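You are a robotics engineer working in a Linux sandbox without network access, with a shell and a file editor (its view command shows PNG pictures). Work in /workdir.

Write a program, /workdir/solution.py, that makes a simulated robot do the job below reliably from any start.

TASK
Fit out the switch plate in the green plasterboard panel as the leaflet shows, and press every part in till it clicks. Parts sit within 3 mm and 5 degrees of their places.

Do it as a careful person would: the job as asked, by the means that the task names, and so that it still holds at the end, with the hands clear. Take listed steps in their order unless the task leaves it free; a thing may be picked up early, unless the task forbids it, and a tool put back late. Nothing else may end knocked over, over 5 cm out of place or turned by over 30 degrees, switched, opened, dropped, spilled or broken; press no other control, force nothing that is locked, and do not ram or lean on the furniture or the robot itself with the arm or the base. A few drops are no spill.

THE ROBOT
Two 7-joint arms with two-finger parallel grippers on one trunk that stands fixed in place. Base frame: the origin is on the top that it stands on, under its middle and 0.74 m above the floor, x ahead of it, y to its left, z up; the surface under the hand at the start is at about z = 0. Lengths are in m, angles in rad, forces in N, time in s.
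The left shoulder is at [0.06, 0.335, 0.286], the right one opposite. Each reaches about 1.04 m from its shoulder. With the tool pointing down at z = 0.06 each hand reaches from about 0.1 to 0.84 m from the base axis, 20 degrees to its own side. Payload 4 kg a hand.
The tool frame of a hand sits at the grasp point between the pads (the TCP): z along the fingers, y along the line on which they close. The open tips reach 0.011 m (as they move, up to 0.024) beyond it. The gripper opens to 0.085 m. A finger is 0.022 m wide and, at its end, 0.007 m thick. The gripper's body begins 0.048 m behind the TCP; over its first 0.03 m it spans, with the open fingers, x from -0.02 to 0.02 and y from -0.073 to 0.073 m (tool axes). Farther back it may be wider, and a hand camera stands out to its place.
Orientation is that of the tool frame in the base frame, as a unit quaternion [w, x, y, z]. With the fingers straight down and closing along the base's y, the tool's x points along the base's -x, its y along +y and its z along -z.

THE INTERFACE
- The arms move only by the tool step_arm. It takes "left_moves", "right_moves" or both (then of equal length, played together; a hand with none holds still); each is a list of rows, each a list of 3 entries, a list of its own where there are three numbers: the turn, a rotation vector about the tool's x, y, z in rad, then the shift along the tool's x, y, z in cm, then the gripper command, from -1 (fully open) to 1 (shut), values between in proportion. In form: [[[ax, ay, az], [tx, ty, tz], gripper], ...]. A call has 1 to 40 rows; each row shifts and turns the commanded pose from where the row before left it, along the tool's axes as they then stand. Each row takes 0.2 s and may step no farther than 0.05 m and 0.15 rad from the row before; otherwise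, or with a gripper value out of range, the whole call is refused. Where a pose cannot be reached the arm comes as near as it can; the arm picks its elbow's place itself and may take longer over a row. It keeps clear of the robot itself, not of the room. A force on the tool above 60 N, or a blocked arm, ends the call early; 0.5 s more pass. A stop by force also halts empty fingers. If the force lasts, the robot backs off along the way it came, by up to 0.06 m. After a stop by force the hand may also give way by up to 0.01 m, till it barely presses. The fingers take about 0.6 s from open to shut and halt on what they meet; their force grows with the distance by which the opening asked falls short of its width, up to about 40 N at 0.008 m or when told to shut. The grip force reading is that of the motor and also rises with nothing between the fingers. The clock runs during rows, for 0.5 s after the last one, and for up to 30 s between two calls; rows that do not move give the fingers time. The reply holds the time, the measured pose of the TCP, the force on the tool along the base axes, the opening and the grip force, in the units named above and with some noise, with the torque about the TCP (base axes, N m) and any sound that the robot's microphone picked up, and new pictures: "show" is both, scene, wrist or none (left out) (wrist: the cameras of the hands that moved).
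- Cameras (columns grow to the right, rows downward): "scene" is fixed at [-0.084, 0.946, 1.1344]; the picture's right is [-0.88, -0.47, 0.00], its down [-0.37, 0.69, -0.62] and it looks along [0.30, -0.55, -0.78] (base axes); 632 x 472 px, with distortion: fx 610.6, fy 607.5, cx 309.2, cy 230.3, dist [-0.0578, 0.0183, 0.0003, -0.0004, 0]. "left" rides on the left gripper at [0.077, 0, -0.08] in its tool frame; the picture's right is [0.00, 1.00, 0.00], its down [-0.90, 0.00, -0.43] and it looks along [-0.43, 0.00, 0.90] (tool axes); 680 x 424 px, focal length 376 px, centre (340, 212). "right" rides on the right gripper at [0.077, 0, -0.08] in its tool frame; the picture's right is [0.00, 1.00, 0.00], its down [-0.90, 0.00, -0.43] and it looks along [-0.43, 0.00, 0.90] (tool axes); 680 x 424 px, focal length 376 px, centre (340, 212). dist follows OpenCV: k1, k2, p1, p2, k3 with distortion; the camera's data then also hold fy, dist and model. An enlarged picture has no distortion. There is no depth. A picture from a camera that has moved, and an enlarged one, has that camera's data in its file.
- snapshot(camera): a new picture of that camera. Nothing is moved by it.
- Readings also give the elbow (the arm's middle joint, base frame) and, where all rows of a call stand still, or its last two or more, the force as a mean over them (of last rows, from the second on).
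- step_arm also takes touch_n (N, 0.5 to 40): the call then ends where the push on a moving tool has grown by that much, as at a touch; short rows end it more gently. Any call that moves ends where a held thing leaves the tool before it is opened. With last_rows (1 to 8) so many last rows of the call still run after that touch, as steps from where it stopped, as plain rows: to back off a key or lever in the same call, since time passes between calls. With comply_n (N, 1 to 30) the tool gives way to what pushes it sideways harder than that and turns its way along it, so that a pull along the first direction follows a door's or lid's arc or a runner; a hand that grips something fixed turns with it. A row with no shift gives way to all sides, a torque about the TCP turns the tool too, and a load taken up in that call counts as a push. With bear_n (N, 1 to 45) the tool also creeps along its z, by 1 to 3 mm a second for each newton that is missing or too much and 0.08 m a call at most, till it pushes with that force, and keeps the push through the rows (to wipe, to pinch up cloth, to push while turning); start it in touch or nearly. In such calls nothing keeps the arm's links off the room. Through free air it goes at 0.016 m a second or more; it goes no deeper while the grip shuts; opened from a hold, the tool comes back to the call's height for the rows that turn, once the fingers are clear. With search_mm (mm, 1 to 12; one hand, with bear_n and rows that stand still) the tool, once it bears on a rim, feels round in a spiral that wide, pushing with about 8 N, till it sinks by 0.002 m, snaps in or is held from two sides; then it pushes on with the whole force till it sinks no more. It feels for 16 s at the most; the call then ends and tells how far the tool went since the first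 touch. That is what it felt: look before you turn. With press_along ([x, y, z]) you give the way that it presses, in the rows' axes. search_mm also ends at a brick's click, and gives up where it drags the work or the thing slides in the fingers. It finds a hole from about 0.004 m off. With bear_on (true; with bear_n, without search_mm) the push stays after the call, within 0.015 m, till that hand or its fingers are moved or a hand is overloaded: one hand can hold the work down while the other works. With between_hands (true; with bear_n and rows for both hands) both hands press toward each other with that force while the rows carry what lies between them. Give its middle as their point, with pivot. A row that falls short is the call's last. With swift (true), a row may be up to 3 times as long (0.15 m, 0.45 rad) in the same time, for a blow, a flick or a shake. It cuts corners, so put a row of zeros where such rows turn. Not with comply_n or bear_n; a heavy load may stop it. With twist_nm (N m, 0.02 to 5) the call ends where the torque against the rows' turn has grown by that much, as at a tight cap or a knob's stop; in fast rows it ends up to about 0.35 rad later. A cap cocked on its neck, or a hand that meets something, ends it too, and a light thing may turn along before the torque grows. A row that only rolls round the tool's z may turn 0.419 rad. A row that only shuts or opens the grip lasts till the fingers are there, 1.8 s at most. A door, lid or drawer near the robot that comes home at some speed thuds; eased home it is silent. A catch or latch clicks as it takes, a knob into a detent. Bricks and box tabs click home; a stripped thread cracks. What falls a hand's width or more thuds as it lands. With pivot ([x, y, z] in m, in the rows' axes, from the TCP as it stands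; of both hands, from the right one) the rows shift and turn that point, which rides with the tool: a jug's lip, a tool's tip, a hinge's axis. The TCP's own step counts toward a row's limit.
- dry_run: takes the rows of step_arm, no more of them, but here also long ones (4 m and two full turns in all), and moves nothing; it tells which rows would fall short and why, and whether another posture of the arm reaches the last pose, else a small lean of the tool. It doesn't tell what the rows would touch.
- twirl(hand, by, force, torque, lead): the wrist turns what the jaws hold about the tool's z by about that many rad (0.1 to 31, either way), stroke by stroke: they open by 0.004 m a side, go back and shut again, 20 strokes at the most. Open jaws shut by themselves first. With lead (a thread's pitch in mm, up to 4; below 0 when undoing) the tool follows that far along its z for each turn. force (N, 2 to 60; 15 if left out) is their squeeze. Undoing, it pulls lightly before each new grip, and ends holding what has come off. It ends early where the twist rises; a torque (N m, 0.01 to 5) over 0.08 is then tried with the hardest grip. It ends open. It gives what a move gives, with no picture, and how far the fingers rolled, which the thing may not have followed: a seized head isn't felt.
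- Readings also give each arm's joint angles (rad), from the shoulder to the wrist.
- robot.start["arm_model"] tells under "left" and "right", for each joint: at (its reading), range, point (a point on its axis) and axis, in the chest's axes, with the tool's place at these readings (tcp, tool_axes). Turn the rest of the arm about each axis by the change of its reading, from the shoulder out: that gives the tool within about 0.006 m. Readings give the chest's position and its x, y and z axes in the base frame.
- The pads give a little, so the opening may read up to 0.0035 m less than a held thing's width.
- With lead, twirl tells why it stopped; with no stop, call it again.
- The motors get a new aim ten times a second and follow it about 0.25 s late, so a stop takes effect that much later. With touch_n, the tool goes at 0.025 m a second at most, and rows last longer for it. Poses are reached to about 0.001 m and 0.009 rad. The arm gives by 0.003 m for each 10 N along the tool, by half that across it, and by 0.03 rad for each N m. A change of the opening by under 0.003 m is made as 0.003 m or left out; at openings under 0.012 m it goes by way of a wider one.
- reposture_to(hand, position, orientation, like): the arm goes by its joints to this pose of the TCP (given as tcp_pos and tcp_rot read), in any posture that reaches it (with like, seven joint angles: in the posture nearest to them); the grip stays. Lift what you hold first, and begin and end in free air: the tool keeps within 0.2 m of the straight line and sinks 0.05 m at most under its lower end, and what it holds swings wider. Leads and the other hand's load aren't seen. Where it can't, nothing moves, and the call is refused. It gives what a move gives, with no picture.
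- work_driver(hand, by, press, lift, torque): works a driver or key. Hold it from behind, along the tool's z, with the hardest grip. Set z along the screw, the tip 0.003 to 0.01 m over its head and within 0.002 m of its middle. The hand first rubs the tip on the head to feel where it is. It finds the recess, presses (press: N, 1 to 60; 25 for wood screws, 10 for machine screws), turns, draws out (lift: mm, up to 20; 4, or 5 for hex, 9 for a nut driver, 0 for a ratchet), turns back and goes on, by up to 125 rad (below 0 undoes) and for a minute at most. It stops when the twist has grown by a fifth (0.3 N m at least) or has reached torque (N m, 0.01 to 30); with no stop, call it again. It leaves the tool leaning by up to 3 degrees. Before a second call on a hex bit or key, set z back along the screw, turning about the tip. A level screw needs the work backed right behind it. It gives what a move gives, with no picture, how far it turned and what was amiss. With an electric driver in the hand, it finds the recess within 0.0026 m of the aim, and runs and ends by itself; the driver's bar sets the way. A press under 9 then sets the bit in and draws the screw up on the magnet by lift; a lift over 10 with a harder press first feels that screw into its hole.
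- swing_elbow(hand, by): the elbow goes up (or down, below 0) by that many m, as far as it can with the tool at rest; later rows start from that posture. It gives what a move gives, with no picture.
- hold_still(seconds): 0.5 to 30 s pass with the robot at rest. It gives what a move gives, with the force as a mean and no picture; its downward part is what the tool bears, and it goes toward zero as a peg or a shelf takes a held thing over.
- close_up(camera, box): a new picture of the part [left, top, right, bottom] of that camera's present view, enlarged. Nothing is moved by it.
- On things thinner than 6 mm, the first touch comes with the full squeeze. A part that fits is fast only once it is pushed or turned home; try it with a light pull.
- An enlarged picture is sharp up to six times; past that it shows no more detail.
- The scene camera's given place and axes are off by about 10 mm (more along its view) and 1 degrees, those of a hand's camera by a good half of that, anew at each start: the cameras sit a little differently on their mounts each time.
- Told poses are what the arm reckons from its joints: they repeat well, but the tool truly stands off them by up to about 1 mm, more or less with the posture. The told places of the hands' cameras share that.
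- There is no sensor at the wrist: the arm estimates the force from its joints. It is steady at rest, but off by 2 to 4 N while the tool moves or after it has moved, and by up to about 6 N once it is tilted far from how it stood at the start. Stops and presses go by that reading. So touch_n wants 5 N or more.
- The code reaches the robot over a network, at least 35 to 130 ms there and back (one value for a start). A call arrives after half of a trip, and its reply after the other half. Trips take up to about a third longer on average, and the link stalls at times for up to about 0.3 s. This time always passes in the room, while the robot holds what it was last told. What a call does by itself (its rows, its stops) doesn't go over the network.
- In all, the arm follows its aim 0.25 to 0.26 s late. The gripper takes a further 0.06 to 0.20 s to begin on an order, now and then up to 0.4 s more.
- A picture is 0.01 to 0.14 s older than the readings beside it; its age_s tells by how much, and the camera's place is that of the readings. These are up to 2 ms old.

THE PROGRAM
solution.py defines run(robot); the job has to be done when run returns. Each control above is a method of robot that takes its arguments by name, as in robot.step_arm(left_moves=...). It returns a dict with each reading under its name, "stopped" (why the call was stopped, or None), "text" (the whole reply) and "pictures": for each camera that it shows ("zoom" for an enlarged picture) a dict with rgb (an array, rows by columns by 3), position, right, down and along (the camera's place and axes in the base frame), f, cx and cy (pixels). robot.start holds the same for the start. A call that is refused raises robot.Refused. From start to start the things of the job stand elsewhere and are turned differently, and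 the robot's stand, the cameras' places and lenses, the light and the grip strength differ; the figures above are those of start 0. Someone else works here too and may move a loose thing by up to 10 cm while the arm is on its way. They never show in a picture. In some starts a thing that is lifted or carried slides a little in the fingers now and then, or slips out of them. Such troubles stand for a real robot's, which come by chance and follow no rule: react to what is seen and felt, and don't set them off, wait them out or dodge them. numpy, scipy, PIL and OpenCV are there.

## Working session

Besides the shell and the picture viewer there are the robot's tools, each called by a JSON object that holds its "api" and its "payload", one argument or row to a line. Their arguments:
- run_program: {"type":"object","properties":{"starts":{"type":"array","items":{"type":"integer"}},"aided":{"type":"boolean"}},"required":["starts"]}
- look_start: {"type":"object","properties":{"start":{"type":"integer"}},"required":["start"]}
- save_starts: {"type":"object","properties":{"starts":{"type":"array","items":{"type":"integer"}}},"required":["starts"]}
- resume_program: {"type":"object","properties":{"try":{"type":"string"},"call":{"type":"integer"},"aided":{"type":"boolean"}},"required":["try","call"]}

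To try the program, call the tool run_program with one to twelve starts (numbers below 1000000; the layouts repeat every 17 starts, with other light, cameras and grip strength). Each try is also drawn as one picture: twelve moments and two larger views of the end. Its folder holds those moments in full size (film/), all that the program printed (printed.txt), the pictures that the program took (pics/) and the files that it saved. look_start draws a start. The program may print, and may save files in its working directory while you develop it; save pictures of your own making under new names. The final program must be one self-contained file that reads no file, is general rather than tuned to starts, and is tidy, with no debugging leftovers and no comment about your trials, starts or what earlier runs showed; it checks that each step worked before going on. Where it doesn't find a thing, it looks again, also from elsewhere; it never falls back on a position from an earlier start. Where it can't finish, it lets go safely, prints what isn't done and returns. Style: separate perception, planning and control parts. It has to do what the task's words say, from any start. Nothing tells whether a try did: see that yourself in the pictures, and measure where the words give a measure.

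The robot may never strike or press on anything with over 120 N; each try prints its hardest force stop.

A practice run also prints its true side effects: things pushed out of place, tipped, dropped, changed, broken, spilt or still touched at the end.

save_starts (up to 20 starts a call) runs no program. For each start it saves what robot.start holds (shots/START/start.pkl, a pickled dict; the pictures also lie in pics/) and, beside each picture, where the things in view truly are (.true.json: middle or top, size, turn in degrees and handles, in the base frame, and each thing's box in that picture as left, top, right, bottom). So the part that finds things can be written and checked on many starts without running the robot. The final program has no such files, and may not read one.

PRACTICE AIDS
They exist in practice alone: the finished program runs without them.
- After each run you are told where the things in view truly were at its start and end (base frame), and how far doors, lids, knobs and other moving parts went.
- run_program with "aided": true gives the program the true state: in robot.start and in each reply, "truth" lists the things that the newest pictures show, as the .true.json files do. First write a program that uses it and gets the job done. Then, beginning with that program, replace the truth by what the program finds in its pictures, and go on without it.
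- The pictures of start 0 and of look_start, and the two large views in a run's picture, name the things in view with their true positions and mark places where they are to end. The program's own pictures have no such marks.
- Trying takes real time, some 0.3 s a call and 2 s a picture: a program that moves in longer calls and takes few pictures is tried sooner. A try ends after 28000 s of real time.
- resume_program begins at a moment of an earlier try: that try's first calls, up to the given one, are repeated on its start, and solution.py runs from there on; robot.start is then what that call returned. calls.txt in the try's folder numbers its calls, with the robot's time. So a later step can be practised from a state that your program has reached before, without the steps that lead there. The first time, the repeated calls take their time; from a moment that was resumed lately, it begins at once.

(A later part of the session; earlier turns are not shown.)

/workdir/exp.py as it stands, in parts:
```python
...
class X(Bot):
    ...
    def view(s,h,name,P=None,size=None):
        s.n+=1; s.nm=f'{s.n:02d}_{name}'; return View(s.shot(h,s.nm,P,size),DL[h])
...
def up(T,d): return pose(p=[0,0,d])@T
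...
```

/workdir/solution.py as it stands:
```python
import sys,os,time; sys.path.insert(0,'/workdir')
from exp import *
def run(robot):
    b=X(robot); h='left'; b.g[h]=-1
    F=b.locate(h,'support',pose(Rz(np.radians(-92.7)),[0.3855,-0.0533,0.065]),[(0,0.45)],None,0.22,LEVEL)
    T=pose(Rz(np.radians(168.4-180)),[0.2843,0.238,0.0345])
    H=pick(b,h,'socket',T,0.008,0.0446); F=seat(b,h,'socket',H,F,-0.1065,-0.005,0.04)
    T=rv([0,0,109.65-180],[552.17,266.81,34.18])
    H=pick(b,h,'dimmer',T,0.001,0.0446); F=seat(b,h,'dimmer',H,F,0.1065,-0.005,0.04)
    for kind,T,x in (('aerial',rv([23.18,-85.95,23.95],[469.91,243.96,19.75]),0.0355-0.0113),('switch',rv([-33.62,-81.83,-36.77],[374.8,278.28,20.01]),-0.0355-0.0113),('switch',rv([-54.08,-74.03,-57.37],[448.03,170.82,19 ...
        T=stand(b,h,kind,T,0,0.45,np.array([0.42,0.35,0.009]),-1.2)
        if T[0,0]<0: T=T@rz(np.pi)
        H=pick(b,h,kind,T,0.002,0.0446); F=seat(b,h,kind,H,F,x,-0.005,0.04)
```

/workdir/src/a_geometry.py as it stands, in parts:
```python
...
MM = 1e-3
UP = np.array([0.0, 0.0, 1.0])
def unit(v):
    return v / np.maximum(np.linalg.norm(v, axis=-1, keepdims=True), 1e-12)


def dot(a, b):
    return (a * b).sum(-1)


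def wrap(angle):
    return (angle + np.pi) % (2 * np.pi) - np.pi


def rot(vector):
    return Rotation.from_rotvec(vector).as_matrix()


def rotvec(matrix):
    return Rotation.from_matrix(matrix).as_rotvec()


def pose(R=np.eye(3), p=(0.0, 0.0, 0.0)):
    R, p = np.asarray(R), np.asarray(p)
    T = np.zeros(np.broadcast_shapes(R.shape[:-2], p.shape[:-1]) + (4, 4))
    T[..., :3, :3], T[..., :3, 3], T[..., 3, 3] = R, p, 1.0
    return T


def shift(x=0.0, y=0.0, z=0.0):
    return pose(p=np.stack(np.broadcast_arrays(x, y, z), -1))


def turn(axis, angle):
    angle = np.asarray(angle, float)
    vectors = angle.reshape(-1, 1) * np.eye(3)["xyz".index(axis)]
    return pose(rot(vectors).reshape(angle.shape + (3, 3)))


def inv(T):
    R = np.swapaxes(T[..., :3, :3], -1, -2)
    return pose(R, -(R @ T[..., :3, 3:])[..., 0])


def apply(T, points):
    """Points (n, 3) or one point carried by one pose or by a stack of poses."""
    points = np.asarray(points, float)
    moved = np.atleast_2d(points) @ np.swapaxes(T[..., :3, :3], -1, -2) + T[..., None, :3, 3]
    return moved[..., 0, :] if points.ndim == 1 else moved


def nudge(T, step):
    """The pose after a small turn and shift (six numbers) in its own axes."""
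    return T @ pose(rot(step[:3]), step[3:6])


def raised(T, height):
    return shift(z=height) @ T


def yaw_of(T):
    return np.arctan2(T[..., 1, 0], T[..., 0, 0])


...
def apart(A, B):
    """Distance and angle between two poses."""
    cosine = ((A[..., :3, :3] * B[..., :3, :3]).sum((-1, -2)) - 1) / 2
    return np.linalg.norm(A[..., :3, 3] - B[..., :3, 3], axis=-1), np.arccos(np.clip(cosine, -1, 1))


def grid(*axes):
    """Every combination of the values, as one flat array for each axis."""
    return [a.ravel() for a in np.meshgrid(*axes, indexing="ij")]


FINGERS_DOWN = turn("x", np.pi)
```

View /workdir/v/a.jpg

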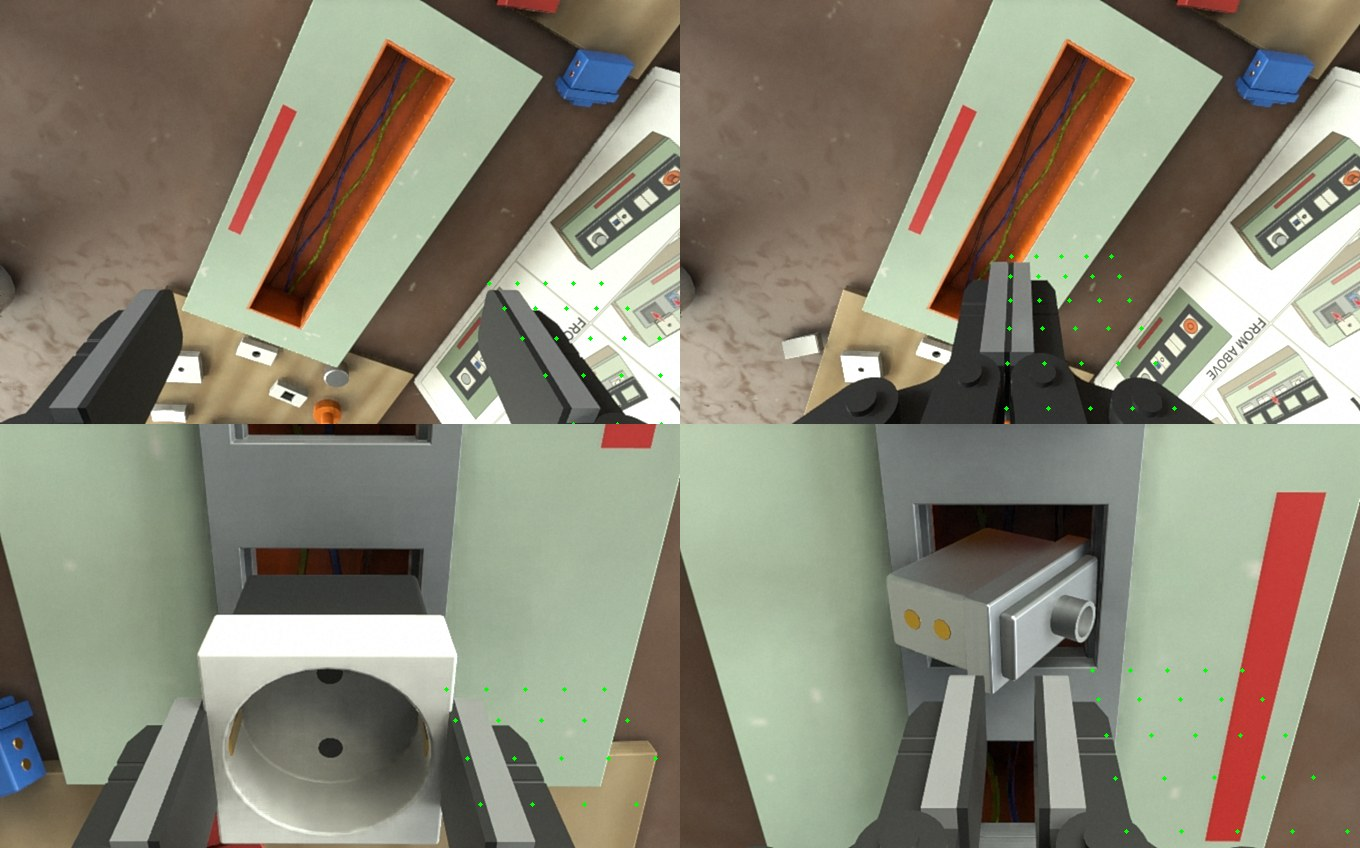

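```bash
cd /workdir && cat > src/b_shapes.py <<'EOF'


# ======================================================================================
# Shapes (all sizes here in mm)
# ======================================================================================

OUTLINE, MARK = 0, 1    # kinds of edge: MARK edges tell look-alike parts and poses apart


def rectangle(width, length, x=0.0, y=0.0):
    return np.array([[-width, -length], [width, -length], [width, length], [-width, length]]) / 2 + [x, y]


def circle(diameter, x=0.0, y=0.0, corners=24):
    angles = np.arange(corners) * 2 * np.pi / corners
    return np.c_[np.cos(angles), np.sin(angles)] * diameter / 2 * (1 + 3.2 / corners ** 2) + [x, y]


class Boxes:
    """A set of oriented boxes: poses (n, 4, 4) and half sizes (n, 3), in m."""

    def __init__(self, poses=np.zeros((0, 4, 4)), halves=np.zeros((0, 3))):
        self.poses, self.halves = poses, halves

    @classmethod
    def spanning(cls, *spans):
        """Boxes given as (x0, x1, y0, y1, z0, z1) in mm."""
        spans = np.array(spans, float).reshape(-1, 3, 2) * MM
        return cls(pose(p=spans.mean(2)), np.abs(spans[..., 1] - spans[..., 0]) / 2)

    def at(self, T):
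        return Boxes(T @ self.poses, self.halves)

    def __add__(self, other):
        return Boxes(np.concatenate([self.poses, other.poses]), np.concatenate([self.halves, other.halves]))

    def corners(self):
        signs = np.array(list(itertools.product((-1, 1), repeat=3)))
        return apply(self.poses, signs * self.halves[:, None])


class Shape:
    """A rigid thing: convex solids that hide, boxes that collide, and points along its edges."""

    def __init__(self, spacing=1.5):
        self.spacing = spacing
        self.solids = []
        self.boxes = Boxes()
        self._samples = []

    def solid(self, outline, z0, z1):
        along = unit(np.roll(outline, -1, 0) - outline)
        sides = np.c_[along[:, 1], -along[:, 0], np.zeros(len(along))]
        offsets = np.r_[dot(sides[:, :2], outline), z1, -z0]
        corners = np.vstack([np.c_[outline, np.full(len(outline), z)] for z in (z0, z1)])
        self.solids.append((np.vstack([sides, UP, -UP]), offsets * MM, corners * MM))
        low, high = outline.min(0), outline.max(0)
        self.boxes += Boxes.spanning(low[0], high[0], low[1], high[1], z0, z1)
        return self

    def edge(self, a, b, face1, face2, fillet=0.0, trim=0.8, limb=False, tag=OUTLINE):
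        """A straight edge between two faces; a limb edge shows only where it is on the outline."""
        length = np.linalg.norm(b - a)
        trim = min(trim, length / 2)
        count = max(1, int((length - 2 * trim) / self.spacing))
        along = (b - a) / length
        for k in range(count):
            point = a + along * (trim + (length - 2 * trim) * (k + 0.5) / count)
            self._samples.append(np.r_[point * MM, along, face1, face2, fillet * MM, limb, tag])

    def rim(self, outline, z, facing=1, wall=1, fillet=0.0, tag=OUTLINE):
        """A level ring of edges. wall: 1 round a solid, -1 round a hole, 0 for a printed line."""
        top = UP * facing
        for a, b in zip(outline, np.roll(outline, -1, 0)):
            along = unit(b - a)
            side = np.array([along[1], -along[0], 0.0]) * wall if wall else top
            self.edge(np.r_[a, z], np.r_[b, z], top, side, fillet, 0.8 * (len(outline) == 4), tag=tag)
        return self

    def prism(self, outline, z0, z1, fillet=0.4, tag=OUTLINE):
        self.solid(outline, z0, z1).rim(outline, z1, 1, 1, fillet, tag).rim(outline, z0, -1, 1, fillet, tag)
        sides, curved = self.solids[-1][0][:-2], len(outline) > 4
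        for k, corner in enumerate(outline):
            self.edge(np.r_[corner, z0], np.r_[corner, z1], sides[k - 1], sides[k],
                      0.0 if curved else fillet, limb=curved, tag=tag)
        return self

    def end_marks(self, outline, y):
        """A line printed on both end faces; the outline is given in x and z."""
        for sign in (-1, 1):
            face = np.array([0.0, sign, 0.0])
            for a, b in zip(outline, np.roll(outline, -1, 0)):
                self.edge(np.array([a[0], sign * y, a[1]]), np.array([b[0], sign * y, b[1]]),
                          face, face, trim=0.0, tag=MARK)
        return self

    def finished(self):
        table = np.array(self._samples)
        self.points, self.tangents, self.face1, self.face2 = (table[:, k:k + 3] for k in (0, 3, 6, 9))
        self.fillets, self.limbs, self.tags = table[:, 12], table[:, 13] > 0, table[:, 14]
        self.corners = np.vstack([corners for _, _, corners in self.solids])
        self.middle = (self.corners.min(0) + self.corners.max(0)) / 2
        self.radius = np.linalg.norm(self.corners - self.middle, axis=1).max()
        return self


PANEL_TOP = 60 * MM
BOARD_TOP = 9 * MM
WINDOWS = (-106.5, -35.5, 35.5, 106.5)      # along the panel, which has its red stripe at -y
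HALF_WINDOW = 11.3


def panel_shape():
    shape = Shape(4).solid(rectangle(330, 170), -60, 0)
    shape.rim(rectangle(330, 170), 0, fillet=0.3)
    return shape.rim(rectangle(119.6, 11.7, 0, -70), 0, wall=0, tag=MARK).finished()


def board_shape():
    return Shape(6).solid(rectangle(240, 320), -9, 0).rim(rectangle(240, 320), 0, fillet=0.5).finished()


def frame_shape(length, width, thickness, window, depth):
    """A plate with four windows; z = 0 is its top."""
    shape = Shape(3)
    outline, rail = rectangle(length, width), (width - window) / 2
    shape.rim(outline, 0, 1, 1, 0.3).rim(outline, -thickness, -1, 1, 0.3)
    for sign in (-1, 1):
        shape.solid(rectangle(length, rail, 0, sign * (width - rail) / 2), -thickness, 0)
    limits = [-length / 2] + [x + sign * window / 2 for x in WINDOWS for sign in (-1, 1)] + [length / 2]
    for x0, x1 in zip(limits[::2], limits[1::2]):
        shape.solid(rectangle(x1 - x0, window, (x0 + x1) / 2), -thickness, 0)
    for x in WINDOWS:
        shape.rim(rectangle(window, window, x), 0, wall=-1)
    shape.finished()
    shape.corners = np.vstack([shape.corners, np.c_[rectangle(264, 54), [-depth] * 4] * MM])
    return shape


def module_body(width):
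    """The part of a module below its flange; z = 0 is the underside of the flange."""
    shape = Shape().prism(rectangle(width - 3.4, 40), -25, 0, 0.8)
    for z in (-8.0, -17.0):
        shape.end_marks(circle(5.0, 0, z, 10), 20.2)
    return shape


def module_shape(width):
    return module_body(width).prism(rectangle(width, 44.6), 0, 7, 0.3).prism(rectangle(width - 6, 38.6), 7, 11, 0.7)


def cover_shape(width, height=9.0):
    shape = Shape().prism(rectangle(width, 44.6), 0, height)
    return shape.rim(rectangle(width - 5, 39.6), 0, -1, -1, tag=MARK)


def socket_shape():
    return module_body(44.6).prism(rectangle(44.6, 44.6), 0, 16).rim(circle(39, corners=40), 16, wall=-1).finished()


SHAPES = {
    "panel": panel_shape(),
    "board": board_shape(),
    "support frame": frame_shape(286, 60, 5, 45.4, 11),
    "front frame": frame_shape(296, 80, 13, 46.4, 13),
    "socket": socket_shape(),
    "switch": module_shape(22).rim(rectangle(8, 18), 11, wall=0).finished(),
    "aerial module": module_shape(22).prism(circle(9.6), 11, 17.5, 0).finished(),
    "data module": module_shape(22).prism(rectangle(13.4, 16), 11, 16, 0.2).finished(),
    "dimmer": module_shape(44.6).prism(circle(6, corners=12), 11, 25, 0.5).finished(),
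    "rocker": cover_shape(22, 9.5).finished(),
    "round-hole cover": cover_shape(22).rim(circle(11), 9, wall=-1, tag=MARK).finished(),
    "square-hole cover": cover_shape(22).rim(rectangle(14.5, 17), 9, wall=-1, tag=MARK).finished(),
    "dimmer cover": cover_shape(44.6).rim(circle(8, corners=16), 9, wall=-1).finished(),
    "knob": Shape().prism(circle(30, corners=40), 0, 16, 1.0).rim(circle(6.5, corners=12), 0, -1, -1).finished(),
    "dust stopper": Shape().prism(circle(37, corners=40), 0, 11, 0).prism(circle(16), 11, 27, 1.0).finished(),
}

# The gripper: how far the finger tips reach beyond the TCP at each opening.
OPENINGS = np.array([0, 8.8, 17.2, 25.2, 34.4, 42.4, 51.2, 59.2, 68.4, 76.4, 85.2]) * MM
TIP_REACH = np.array([23.8, 24.3, 24.2, 23.9, 23.2, 22.3, 20.8, 19.1, 16.8, 14.2, 10.8]) * MM
FULL_OPENING = OPENINGS[-1]
FINGER_WIDTH = 22 * MM
_LOOK = unit(np.array([-0.43, 0.0, 0.9028]))
CAMERA_MOUNT = pose(np.c_[[0, 1, 0], [-_LOOK[2], 0, _LOOK[0]], _LOOK], [0.077, 0, -0.08])
HAND_BODY = Boxes.spanning((-20, 20, -73, 73, -78, -45), (-40, 40, -45, 45, -145, -75),
                           (-48, 48, -48, 48, -360, -145), (20, 105, -40, 40, -130, -68))


def tip_reach(opening):
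    return float(np.interp(opening, OPENINGS, TIP_REACH))


def finger_boxes(inner, outer=None, grow=0.0):
    """The room, in the tool frame, that the fingers sweep between two openings."""
    outer = inner if outer is None else outer
    a, b, tip = inner / 2 / MM - grow, outer / 2 / MM + grow, tip_reach(inner) / MM + grow
    spans = []
    for sign in (-1, 1):
        for half, thick, z0, z1 in ((11, 7.5, -40, 0), (11, 15.5, -42, -7), (14, 35, -65, -36)):
            spans.append((-half - grow, half + grow, sign * a, sign * (b + thick), tip + z0, tip + z1))
    return Boxes.spanning(*spans)


def hand_boxes(inner, outer=None):
    return finger_boxes(inner, outer) + HAND_BODY
EOF
cat > src/d1_kinematics.py <<'EOF'


# ======================================================================================
# Planning: reach, room and paths
# ======================================================================================

UPPER_ARM, FOREARM, WRIST_TO_TCP = 0.4208, 0.3145, 0.3095
ELBOW_RANGE, BEND_RANGE, ROLL_LIMIT = (0.3, 2.53), (0.15, 2.04), 3.05


def shoulder_of(side):
    return np.array([0.06, 0.335 * side, 0.286])


def angle_about(axis, a, b):
    return np.arctan2(dot(np.cross(a, b), axis), dot(a, b))


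def posture(side, T):
    """The seven joint angles that hold the tool at T with the elbow up; side is 1 (left) or -1."""
    tool = T[..., :3, 2]
    reach = T[..., :3, 3] - WRIST_TO_TCP * tool - shoulder_of(side)
    span = np.clip(np.linalg.norm(reach, axis=-1, keepdims=True), 0.11, UPPER_ARM + FOREARM - 1e-4)
    ahead = unit(reach)
    along = (UPPER_ARM ** 2 - FOREARM ** 2 + span ** 2) / (2 * span)
    elbow = along * ahead + np.sqrt(UPPER_ARM ** 2 - along ** 2) * unit(UP - ahead[..., 2:] * ahead)
    upper, fore = unit(elbow), unit(span * ahead - elbow)
    hinge, wrist_hinge = unit(np.cross(upper, fore)), unit(np.cross(fore, tool))
    azimuth = np.arctan2(reach[..., 1], reach[..., 0])
    return np.stack([
        -side * azimuth, np.arctan2(dot(upper, np.cross(hinge, UP)), upper[..., 2]), 0 * azimuth,
        np.arccos(np.clip(dot(upper, fore), -1, 1)), side * angle_about(fore, hinge, wrist_hinge),
        np.arccos(np.clip(dot(fore, tool), -1, 1)), side * angle_about(tool, wrist_hinge, -T[..., :3, 1])], -1)


def posture_margin(joints):
    """How far, roughly in rad, a posture keeps from the joint limits and from a stretched wrist."""
    swing, _, _, elbow, twist, bend, roll = np.moveaxis(joints, -1, 0)
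    return np.min([2.0 - np.abs(swing), 2.5 * (ELBOW_RANGE[1] - elbow), elbow - ELBOW_RANGE[0], 2.3 - np.abs(twist),
                   bend - BEND_RANGE[0], BEND_RANGE[1] - bend, ROLL_LIMIT - np.abs(roll)], axis=0)


def reach_margin(side, T):
    return posture_margin(posture(side, T))


def box_gaps(A, half_a, B, half_b):
    """Gap between pairs of boxes by separating axes; below 0 where they overlap."""
    axes_a, axes_b = np.swapaxes(A[:, :3, :3], 1, 2), np.swapaxes(B[:, :3, :3], 1, 2)
    crossed = np.cross(axes_a[:, :, None], axes_b[:, None]).reshape(-1, 9, 3)
    crossed = np.where(np.linalg.norm(crossed, axis=2, keepdims=True) < 1e-4, axes_a[:, :1], unit(crossed))
    axes = np.concatenate([axes_a, axes_b, crossed], 1)
    between = np.abs(axes @ (A - B)[:, :3, 3:])
    extent = np.abs(axes @ A[:, :3, :3]) @ half_a[..., None] + np.abs(axes @ B[:, :3, :3]) @ half_b[..., None]
    return (between - extent)[..., 0].max(1)


def clearance(body, poses, obstacles, enough=0.03):
    """The least gap between a set of boxes, put at each of the poses, and the obstacles."""
    result = np.full(len(poses), enough)
    if not len(poses) or not len(obstacles.poses):
        return result
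    placed = poses[:, None] @ body.poses
    local = apply(inv(obstacles.poses), placed[..., :3, 3].reshape(-1, 3))
    outside = np.linalg.norm(np.maximum(np.abs(local) - obstacles.halves[:, None], 0), axis=2)
    near = outside.reshape(-1, *placed.shape[:2]) < np.linalg.norm(body.halves, axis=1) + enough
    other, case, own = np.nonzero(near)
    for k in range(0, len(case), 20000):
        o, c, w = other[k:k + 20000], case[k:k + 20000], own[k:k + 20000]
        np.minimum.at(result, c, box_gaps(placed[c, w], body.halves[w], obstacles.poses[o], obstacles.halves[o]))
    return result


def swing_and_heading(T):
    """The tool's lean from straight down, as a level rotation vector, and its heading."""
    axis = np.cross(-UP, T[:3, 2])
    swing = unit(axis) * np.arctan2(np.linalg.norm(axis), -T[2, 2])
    return swing, yaw_of(pose(rot(-swing)) @ T)


def line_path(A, B, step=0.04, angle=0.13, laps=0):
    """Poses from A (left out) to B along a straight line; laps adds whole turns about the vertical."""
    (swing_a, heading_a), (swing_b, heading_b) = swing_and_heading(A), swing_and_heading(B)
    turned = wrap(heading_b - heading_a) + 2 * np.pi * laps
    count = max(1, int(np.ceil(max(np.linalg.norm(B[:3, 3] - A[:3, 3]) / step,
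                                   np.hypot(turned, 1.4 * np.linalg.norm(swing_b - swing_a)) / angle))))
    s = np.arange(1, count + 1) / count
    path = pose(rot(swing_a + s[:, None] * (swing_b - swing_a))) @ turn("z", heading_a + s * turned) @ FINGERS_DOWN
    path[:, :3, 3] = A[:3, 3] + s[:, None] * (B[:3, 3] - A[:3, 3])
    return path


def round_shoulder(side, path, least=0.262):
    """The path, pushed outward wherever the wrist would come too near the shoulder."""
    path = path.copy()
    reach = path[:, :3, 3] - WRIST_TO_TCP * path[:, :3, 2] - shoulder_of(side)
    wanted = np.sqrt(np.maximum(least ** 2 - reach[:, 2] ** 2, 0.2 ** 2))
    push = np.maximum(wanted - np.linalg.norm(reach[:, :2], axis=1), 0)
    push[-1] = 0
    path[:, :2, 3] += unit(reach[:, :2]) * push[:, None]
    return path


def refined(start, path):
    """The path with poses put in between, so that every step fits into one row."""
    return np.concatenate([line_path(A, B, 0.045, 0.14) for A, B in zip([start, *path[:-1]], path)])


def path_margin(side, path, roll):
    """The least reach margin along a path that begins with the last joint at roll."""
    joints = posture(side, path)
    joints[:, 6] = np.unwrap(np.r_[roll, joints[:, 6]])[1:]
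    return posture_margin(joints).min()


def plan_path(side, start, roll, goal, body, obstacles, gap=0.015):
    """A path up, across and down, as low as the obstacles let it be; None if there is none."""
    ends = np.array([start, goal])
    least_margin = min(0.08, reach_margin(side, ends).min() - 0.03)
    least_gap = min(gap, clearance(body, ends, obstacles).min() - 1.5 * MM)
    middle = shift(0.40, 0.22 * side, 0) @ turn("z", yaw_of(goal)) @ FINGERS_DOWN
    for via in ([], [middle]):
        for height in np.arange(min(start[2, 3], goal[2, 3]), 0.40, 0.02):
            stations = [raised(T, max(height - T[2, 3], 0)) for T in (start, *via, goal)]
            for laps in (0, -1, 1):
                across = [round_shoulder(side, line_path(A, B, laps=laps * (k == 0)))
                          for k, (A, B) in enumerate(zip(stations, stations[1:]))]
                legs = [line_path(start, stations[0]), *across, line_path(stations[-1], goal)]
                path = np.concatenate(legs)
                if path_margin(side, path, roll) < least_margin:
                    continue
                if (clearance(body, np.concatenate(across), obstacles).min() >= gap
                        and clearance(body, path, obstacles).min() >= least_gap):
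                    moves = np.add(*apart(path, np.concatenate([[start], path[:-1]]))) > 1e-5
                    moves[-1] = True
                    return refined(start, path[moves])
                break
    return None


def plan_view(side, now, point, distance, obstacles, seen_from=(), slant=0.0):
    """A tool pose whose camera looks at the point, slanted from above, and not as in seen_from."""
    heading, lean, roll = grid(np.arange(24) * np.pi / 12, np.arange(-0.3, 0.95, 0.15), (-0.5, -0.25, 0, 0.25, 0.5))
    poses = turn("z", heading) @ FINGERS_DOWN @ turn("y", lean) @ turn("x", roll)
    cameras = poses @ CAMERA_MOUNT
    sight = cameras[:, :3, 2]
    poses[:, :3, 3] = point - distance * sight - cameras[:, :3, 3]
    joints, current = posture(side, poses), posture(side, now)
    margin = posture_margin(joints)
    cost = (3 * np.abs(np.arccos(-sight[:, 2]) - slant) + 0.3 * np.abs(joints - current)[:, 3:].sum(1)
            + 0.5 * np.abs(roll) + 3 * np.maximum(0.4 - margin, 0))
    for earlier in seen_from:
        cost += 8 * np.maximum(0.65 - np.arccos(np.clip(sight @ unit(point - earlier), -1, 1)), 0)
    order = np.argsort(cost)
    order = order[margin[order] > 0.12][:300]
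    order = order[clearance(hand_boxes(FULL_OPENING), poses[order], obstacles) > 0.025]
    return poses[order[0]] if len(order) else None
EOF
cat > src/e_control.py <<'EOF'


# ======================================================================================
# Control: one arm
# ======================================================================================


class Setback(Exception):
    """A step did not go as planned; the caller looks again and retries."""


class Slipped(Setback):
    """The held part has left the fingers."""


class Arm:
    """Moves one hand and takes its pictures. It keeps track of the pose that it has commanded."""

    def __init__(self, robot, name):
        self.robot, self.name = robot, name
        self.side = 1 if name == "left" else -1
        self.reply = robot.start
        self.aim = self.measured()
        self.width = FULL_OPENING if self.opening() > 0.08 else self.opening()
        self.mount_error = np.zeros(6)
        self.load = Boxes()
        self.sounds = []

    def read(self, key):
        return np.array(self.reply[f"{self.name}_{key}"])

    def measured(self):
        return pose(Rotation.from_quat(np.roll(self.read("tcp_rot"), -1)).as_matrix(), self.read("tcp_pos"))

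    def opening(self):
        return float(self.read("opening"))

    def body(self):
        return hand_boxes(self.opening()) + self.load

    def _note(self, reply):
        self.reply = reply
        if reply.get("heard"):
            self.sounds.append(str(reply["heard"]))

    def _rows(self, path):
        steps = inv(np.concatenate([[self.aim], path[:-1]])) @ path
        grip = float(np.clip(1 - 2 * self.width / FULL_OPENING, -1, 1))
        return [[rotvec(T[:3, :3]).tolist(), (100 * T[:3, 3]).tolist(), grip] for T in steps]

    def follow(self, path, **options):
        """Play a path. Returns why the call was stopped, or None."""
        for k in range(0, len(path), 40):
            piece = path[k:k + 40]
            self._note(self.robot.step_arm(**{f"{self.name}_moves": self._rows(piece)}, **options))
            stopped, measured = self.reply["stopped"], self.measured()
            distance, angle = apart(measured, piece[-1])
            if stopped or "bear_n" in options or distance > 2.5 * MM or angle > 0.03:
                self.aim = measured
            else:
                error = inv(piece[-1]) @ measured
                self.aim = nudge(piece[-1], 0.25 * np.r_[rotvec(error[:3, :3]), error[:3, 3]])
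            if stopped and "left the tool" in stopped:
                raise Slipped("the part left the fingers")
            if stopped:
                return stopped
        return None

    def run_path(self, path):
        """Play a path through free air and make sure that the hand got to its end."""
        stopped = self.follow(np.concatenate([path, path[-1:]]))
        distance, angle = apart(self.measured(), path[-1])
        if stopped or distance > 4 * MM or angle > 0.04:
            raise Setback(f"the {self.name} hand did not arrive ({stopped or 'it fell short'})")

    def line(self, *goals, step=0.04):
        self.run_path(np.concatenate([line_path(A, B, step) for A, B in zip([self.aim, *goals], goals)]))

    def set_width(self, width):
        self.width = min(width, FULL_OPENING)
        self.follow(np.array([self.aim]))

    def _in_reach(self, path):
        rows = self._rows(path)
        return len(rows) > 40 or "fall short" not in self.robot.dry_run(**{f"{self.name}_moves": rows})["text"]

    def _posture_drift(self):
        return np.abs(self.read("joint angles") - posture(self.side, self.aim))[:6].max()

    def reposture(self, T):
        """Go to a pose by the joints, into the posture with the elbow up."""
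        orientation = np.roll(Rotation.from_matrix(T[:3, :3]).as_quat(), 1)
        try:
            self._note(self.robot.reposture_to(hand=self.name, position=T[:3, 3].tolist(), orientation=orientation.tolist(),
                                               like=posture(self.side, T).tolist()))
        except self.robot.Refused as refusal:
            raise Setback(f"the {self.name} arm cannot change its posture: {refusal}") from None
        self.aim = self.measured()
        if self.reply["stopped"] and "left the tool" in self.reply["stopped"]:
            raise Slipped("the part left the fingers")

    def travel(self, goal, obstacles):
        """Go to a pose over the obstacles, with whatever the hand carries."""
        path = plan_path(self.side, self.aim, self.read("joint angles")[6], goal, self.body(), obstacles)
        if path is None or not self._in_reach(path):
            log("  reposture", self.name, path is None, self.read("joint angles"))
            self.line(raised(self.aim, max(0.24 - self.aim[2, 3], 0)))
            self.reposture(shift(0.40, 0.25 * self.side, 0.28) @ FINGERS_DOWN)
            path = plan_path(self.side, self.aim, self.read("joint angles")[6], goal, self.body(), obstacles)
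            if path is None:
                raise Setback(f"no path for the {self.name} hand")
        self.run_path(path)

    def picture(self, point=None, size=None):
        """A view from the hand's camera; with a point, enlarged to show that size around it."""
        if point is None:
            picture = self.robot.snapshot(camera=self.name)["pictures"][self.name]
        else:
            x, y, depth = apply(inv(nudge(self.aim @ CAMERA_MOUNT, self.mount_error)), point)
            centre = np.array(PICTURE_SIZE) / 2
            half = centre * np.clip(FOCAL_LENGTH * size / depth / PICTURE_SIZE[1], 1 / 6, 0.995)
            middle = np.clip(centre + FOCAL_LENGTH * np.array([x, y]) / depth, half, 2 * centre - half)
            box = [int(v) for v in (*(middle - half), *(middle + half))]
            picture = self.robot.close_up(camera=self.name, box=box)["pictures"]["zoom"]
        return keep(View(picture, self.opening(), self.mount_error), picture, self)
EOF
cat > src/dev.py <<'EOF'


import pickle, time, os
_N = [0]
def log(*a):
    print(*[np.round(x, 4).tolist() if isinstance(x, np.ndarray) else round(float(x), 4) if isinstance(x, (float, np.floating)) else x for x in a])
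def keep(view, picture, arm):
    _N[0] += 1
    d = {k: v for k, v in picture.items() if k != 'rgb'}
    d.update(aim=arm.aim, hand=arm.name, opening=arm.opening(), mount_error=arm.mount_error, tag=TAG[0],
             reading={k: v for k, v in arm.reply.items() if k not in ('pictures', 'text', 'arm_model', 'truth')},
             png=cv2.imencode('.png', picture['rgb'][:, :, ::-1])[1].tobytes())
    view.number = _N[0]
    pickle.dump(d, open(f'p{_N[0]:03d}.pkl', 'wb'))
    return view
TAG = ['']
def show(T):
    return f'p{np.round(T[:3,3]/MM,1)} yaw {np.degrees(yaw_of(T)):.1f} z{np.round(np.degrees(T[:2,2]),1)}{T[2,2]:+.2f}'
EOF
cat > /tmp/stubview.py <<'EOF'
PICTURE_SIZE, FOCAL_LENGTH = (680, 424), 375.7
class View:
    def __init__(s,*a): pass
EOF
cat > /tmp/gather.py <<'EOF'
def run(robot):
    things={}
    def learn(l):
        for t in l or []: things[(t['name'],tuple(np.round(t['centre'],2)))]=t
    learn(robot.start.get('truth')); pickle.dump(robot.start.get('truth'),open('truth.pk','wb'))
    L,R=Arm(robot,'left'),Arm(robot,'right')
    pt=[t for t in things.values() if 'panel' in t['name']][0]
    P=shift(pt['centre'][0],pt['centre'][1],0.06)@turn('z',np.radians(pt['yaw']))
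    obs=Boxes.spanning((0,620,-650,650,-50,85),(640,900,-330,330,0,330),(600,900,-330,330,0,150),(-100,70,-70,70,0,900))
    park=lambda a: shift(0.36,0.50*a.side,0.26)@turn('z',0.3*a.side)@FINGERS_DOWN
    t0=time.time()
    for a,o in ((L,R),(R,L)):
        try:
            o.travel(park(o),obs); 
            r=o.reply['time_s']; o.reposture(park(o)); log('reposture',o.reply['time_s']-r,o.read('joint angles'),posture(o.side,o.aim),o.reply['text'][:200].split('\n')[0])
            def look(p,d,seen=(),slant=0.):
                T=plan_view(a.side,a.aim,np.array(p),d,obs,seen,slant)
                if T is None: log('no view',p); return False
                a.travel(T,obs); log(TAG[0],a.reply['time_s'],a.read('joint angles'),'drift',a._posture_drift(),'margin',reach_margin(a.side,a.aim)); return True
            for x,y in ((0.30,0.22),(0.50,0.20),(0.50,0.42),(0.30,0.44)):
                TAG[0]='survey'
                if look((x,y*a.side,0),0.38): a.picture()
            for hd,lean,d in ((-2.0,0.45,0.30),(-1.0,0.1,0.26),(0,0.45,0.34),(0.9,0.1,0.26),(1.9,0.45,0.30),(2.9,0.0,0.26)):
                TAG[0]='cal'
                az=np.arctan2(P[1,3]-0.335*a.side,P[0,3]-0.06)
                T=turn('z',az+(hd-0.4)*a.side)@FINGERS_DOWN@turn('y',lean); C=T@CAMERA_MOUNT; T[:3,3]=P[:3,3]-d*C[:3,2]-C[:3,3]
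                if reach_margin(a.side,T)<0.1 or clearance(hand_boxes(0.085),T[None],obs)[0]<0.015: log('skip cal',hd); continue
                a.travel(T,obs); log('cal',a.read('joint angles'),'drift',a._posture_drift()); a.picture()
            if a is L:
                TAG[0]='leaflet'
                a.travel(shift(0.40,0.0,0.22)@FINGERS_DOWN@turn('y',1.0),obs); a.picture(); a.picture(np.array([0.66,-0.08,0.05]),0.15)
            p=apply(P,[0,0.055,0]); az=np.arctan2(p[1]-0.335*a.side,p[0]-0.06)
            T=shift(p[0],p[1],0.06+0.0238+0.012)@turn('z',az)@FINGERS_DOWN
            if reach_margin(a.side,T)>0.08:
                a.width=0; a.travel(raised(T,0.04),obs); a.line(T); TAG[0]='closed'; a.picture()
                s=a.follow(line_path(a.aim,raised(T,-0.02),0.002),touch_n=6); z1=a.measured()[2,3]
                a.follow(np.array([a.aim]*5),bear_n=5); z2=a.measured()[2,3]; f=a.read('ft_force')
                a.follow(np.array([a.aim]*5),bear_n=1.5); z3=a.measured()[2,3]
                log('TOUCH',a.name,z1-0.0238,z2-0.0238,z3-0.0238,f,a.read('ft_force'),s and s[:300])
                a.width=FULL_OPENING; a.follow(line_path(a.aim,raised(a.aim,0.07)))
            for t in things.values():
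                if 'panel' in t['name'] or 'board' in t['name'] or t['centre'][1]*a.side<0: continue
                TAG[0]=t['name']; seen=[]; fr='frame' in t['name']
                for k in range(2):
                    if look(t['centre'],0.32 if fr else 0.24,seen,0.4):
                        seen.append((a.aim@CAMERA_MOUNT)[:3,3]); a.picture(*(() if fr else (np.array(t['centre']),0.10)))
        except Setback as e: log('SETBACK',e)
    log('real',time.time()-t0,L.sounds,R.sounds)
EOF
cat src/a_geometry.py src/b_shapes.py /tmp/stubview.py src/d1_kinematics.py src/e_control.py src/dev.py /tmp/gather.py > solution.py && python3 - <<'EOF'
import sys,time; sys.path.insert(0,'/workdir')
from solution import *
obs=Boxes.spanning((0,620,-650,650,-50,85),(640,900,-330,330,0,330),(600,900,-330,330,0,150),(-100,70,-70,70,0,900))
now=shift(0.45,0.096,0.311)@turn('z',np.pi)@FINGERS_DOWN; print(posture(1,now))
print(posture(-1,shift(0.3765,-0.2642,0.3396)@turn('z',np.pi)@FINGERS_DOWN))
for p,d in (((0.30,0.22,0),0.38),((0.5,0.2,0),0.38),((0.5,0.42,0),0.38),((0.3,0.44,0),0.38),((0.17,0.33,0),0.24),((0.58,0.12,0),0.24)):
    t=time.time(); T=plan_view(1,now,np.array(p),d,obs); path=plan_path(1,now,posture(1,now)[6],T,hand_boxes(0.085),obs)
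    print(show(T),np.round(posture(1,T),2),None if path is None else len(path),time.time()-t); now=T
EOF
```

```text
[ 5.49793054e-01  3.60748135e-01 -0.00000000e+00  1.39945973e+00
  4.72214249e-17  1.38138479e+00  2.59179960e+00]
[ 2.20073580e-01  3.59154492e-02  0.00000000e+00  1.71851415e+00
 -1.06946101e-16  1.38716305e+00  2.92151907e+00]
p[331.7 238.3 274.5] yaw -150.0 z[-21.6 -12.5]-0.90 [ 0.08  0.26 -0.    1.77 -0.25  1.49  2.61] 8 0.007142066955566406
p[518.3 231.7 274.5] yaw -120.0 z[-12.5 -21.6]-0.90 [-0.03  0.56  0.    1.3  -0.38  1.53  2.18] 6 0.0049517154693603516
p[500.  456.6 274.5] yaw -90.0 z[ -0.  -24.9]-0.90 [-0.53  0.52  0.    1.36 -0.39  1.5   2.17] 7 0.00456547737121582
p[290.5 475.4 274.5] yaw -75.0 z[  6.5 -24.1]-0.90 [-0.94  0.14  0.    1.93 -0.35  1.38  2.37] 7 0.0044214725494384766
p[187.9 361.1 134.5] yaw -120.0 z[-12.5 -21.6]-0.90 [-0.63  0.24  0.    2.44 -0.23  0.89  2.91] 9 0.008548259735107422
p[553.8 120.  136.7] yaw 180.0 z[0. 0.]-1.00 [ 0.41  0.7  -0.    1.42  0.    1.03  2.73] 12 0.016546964645385742
```

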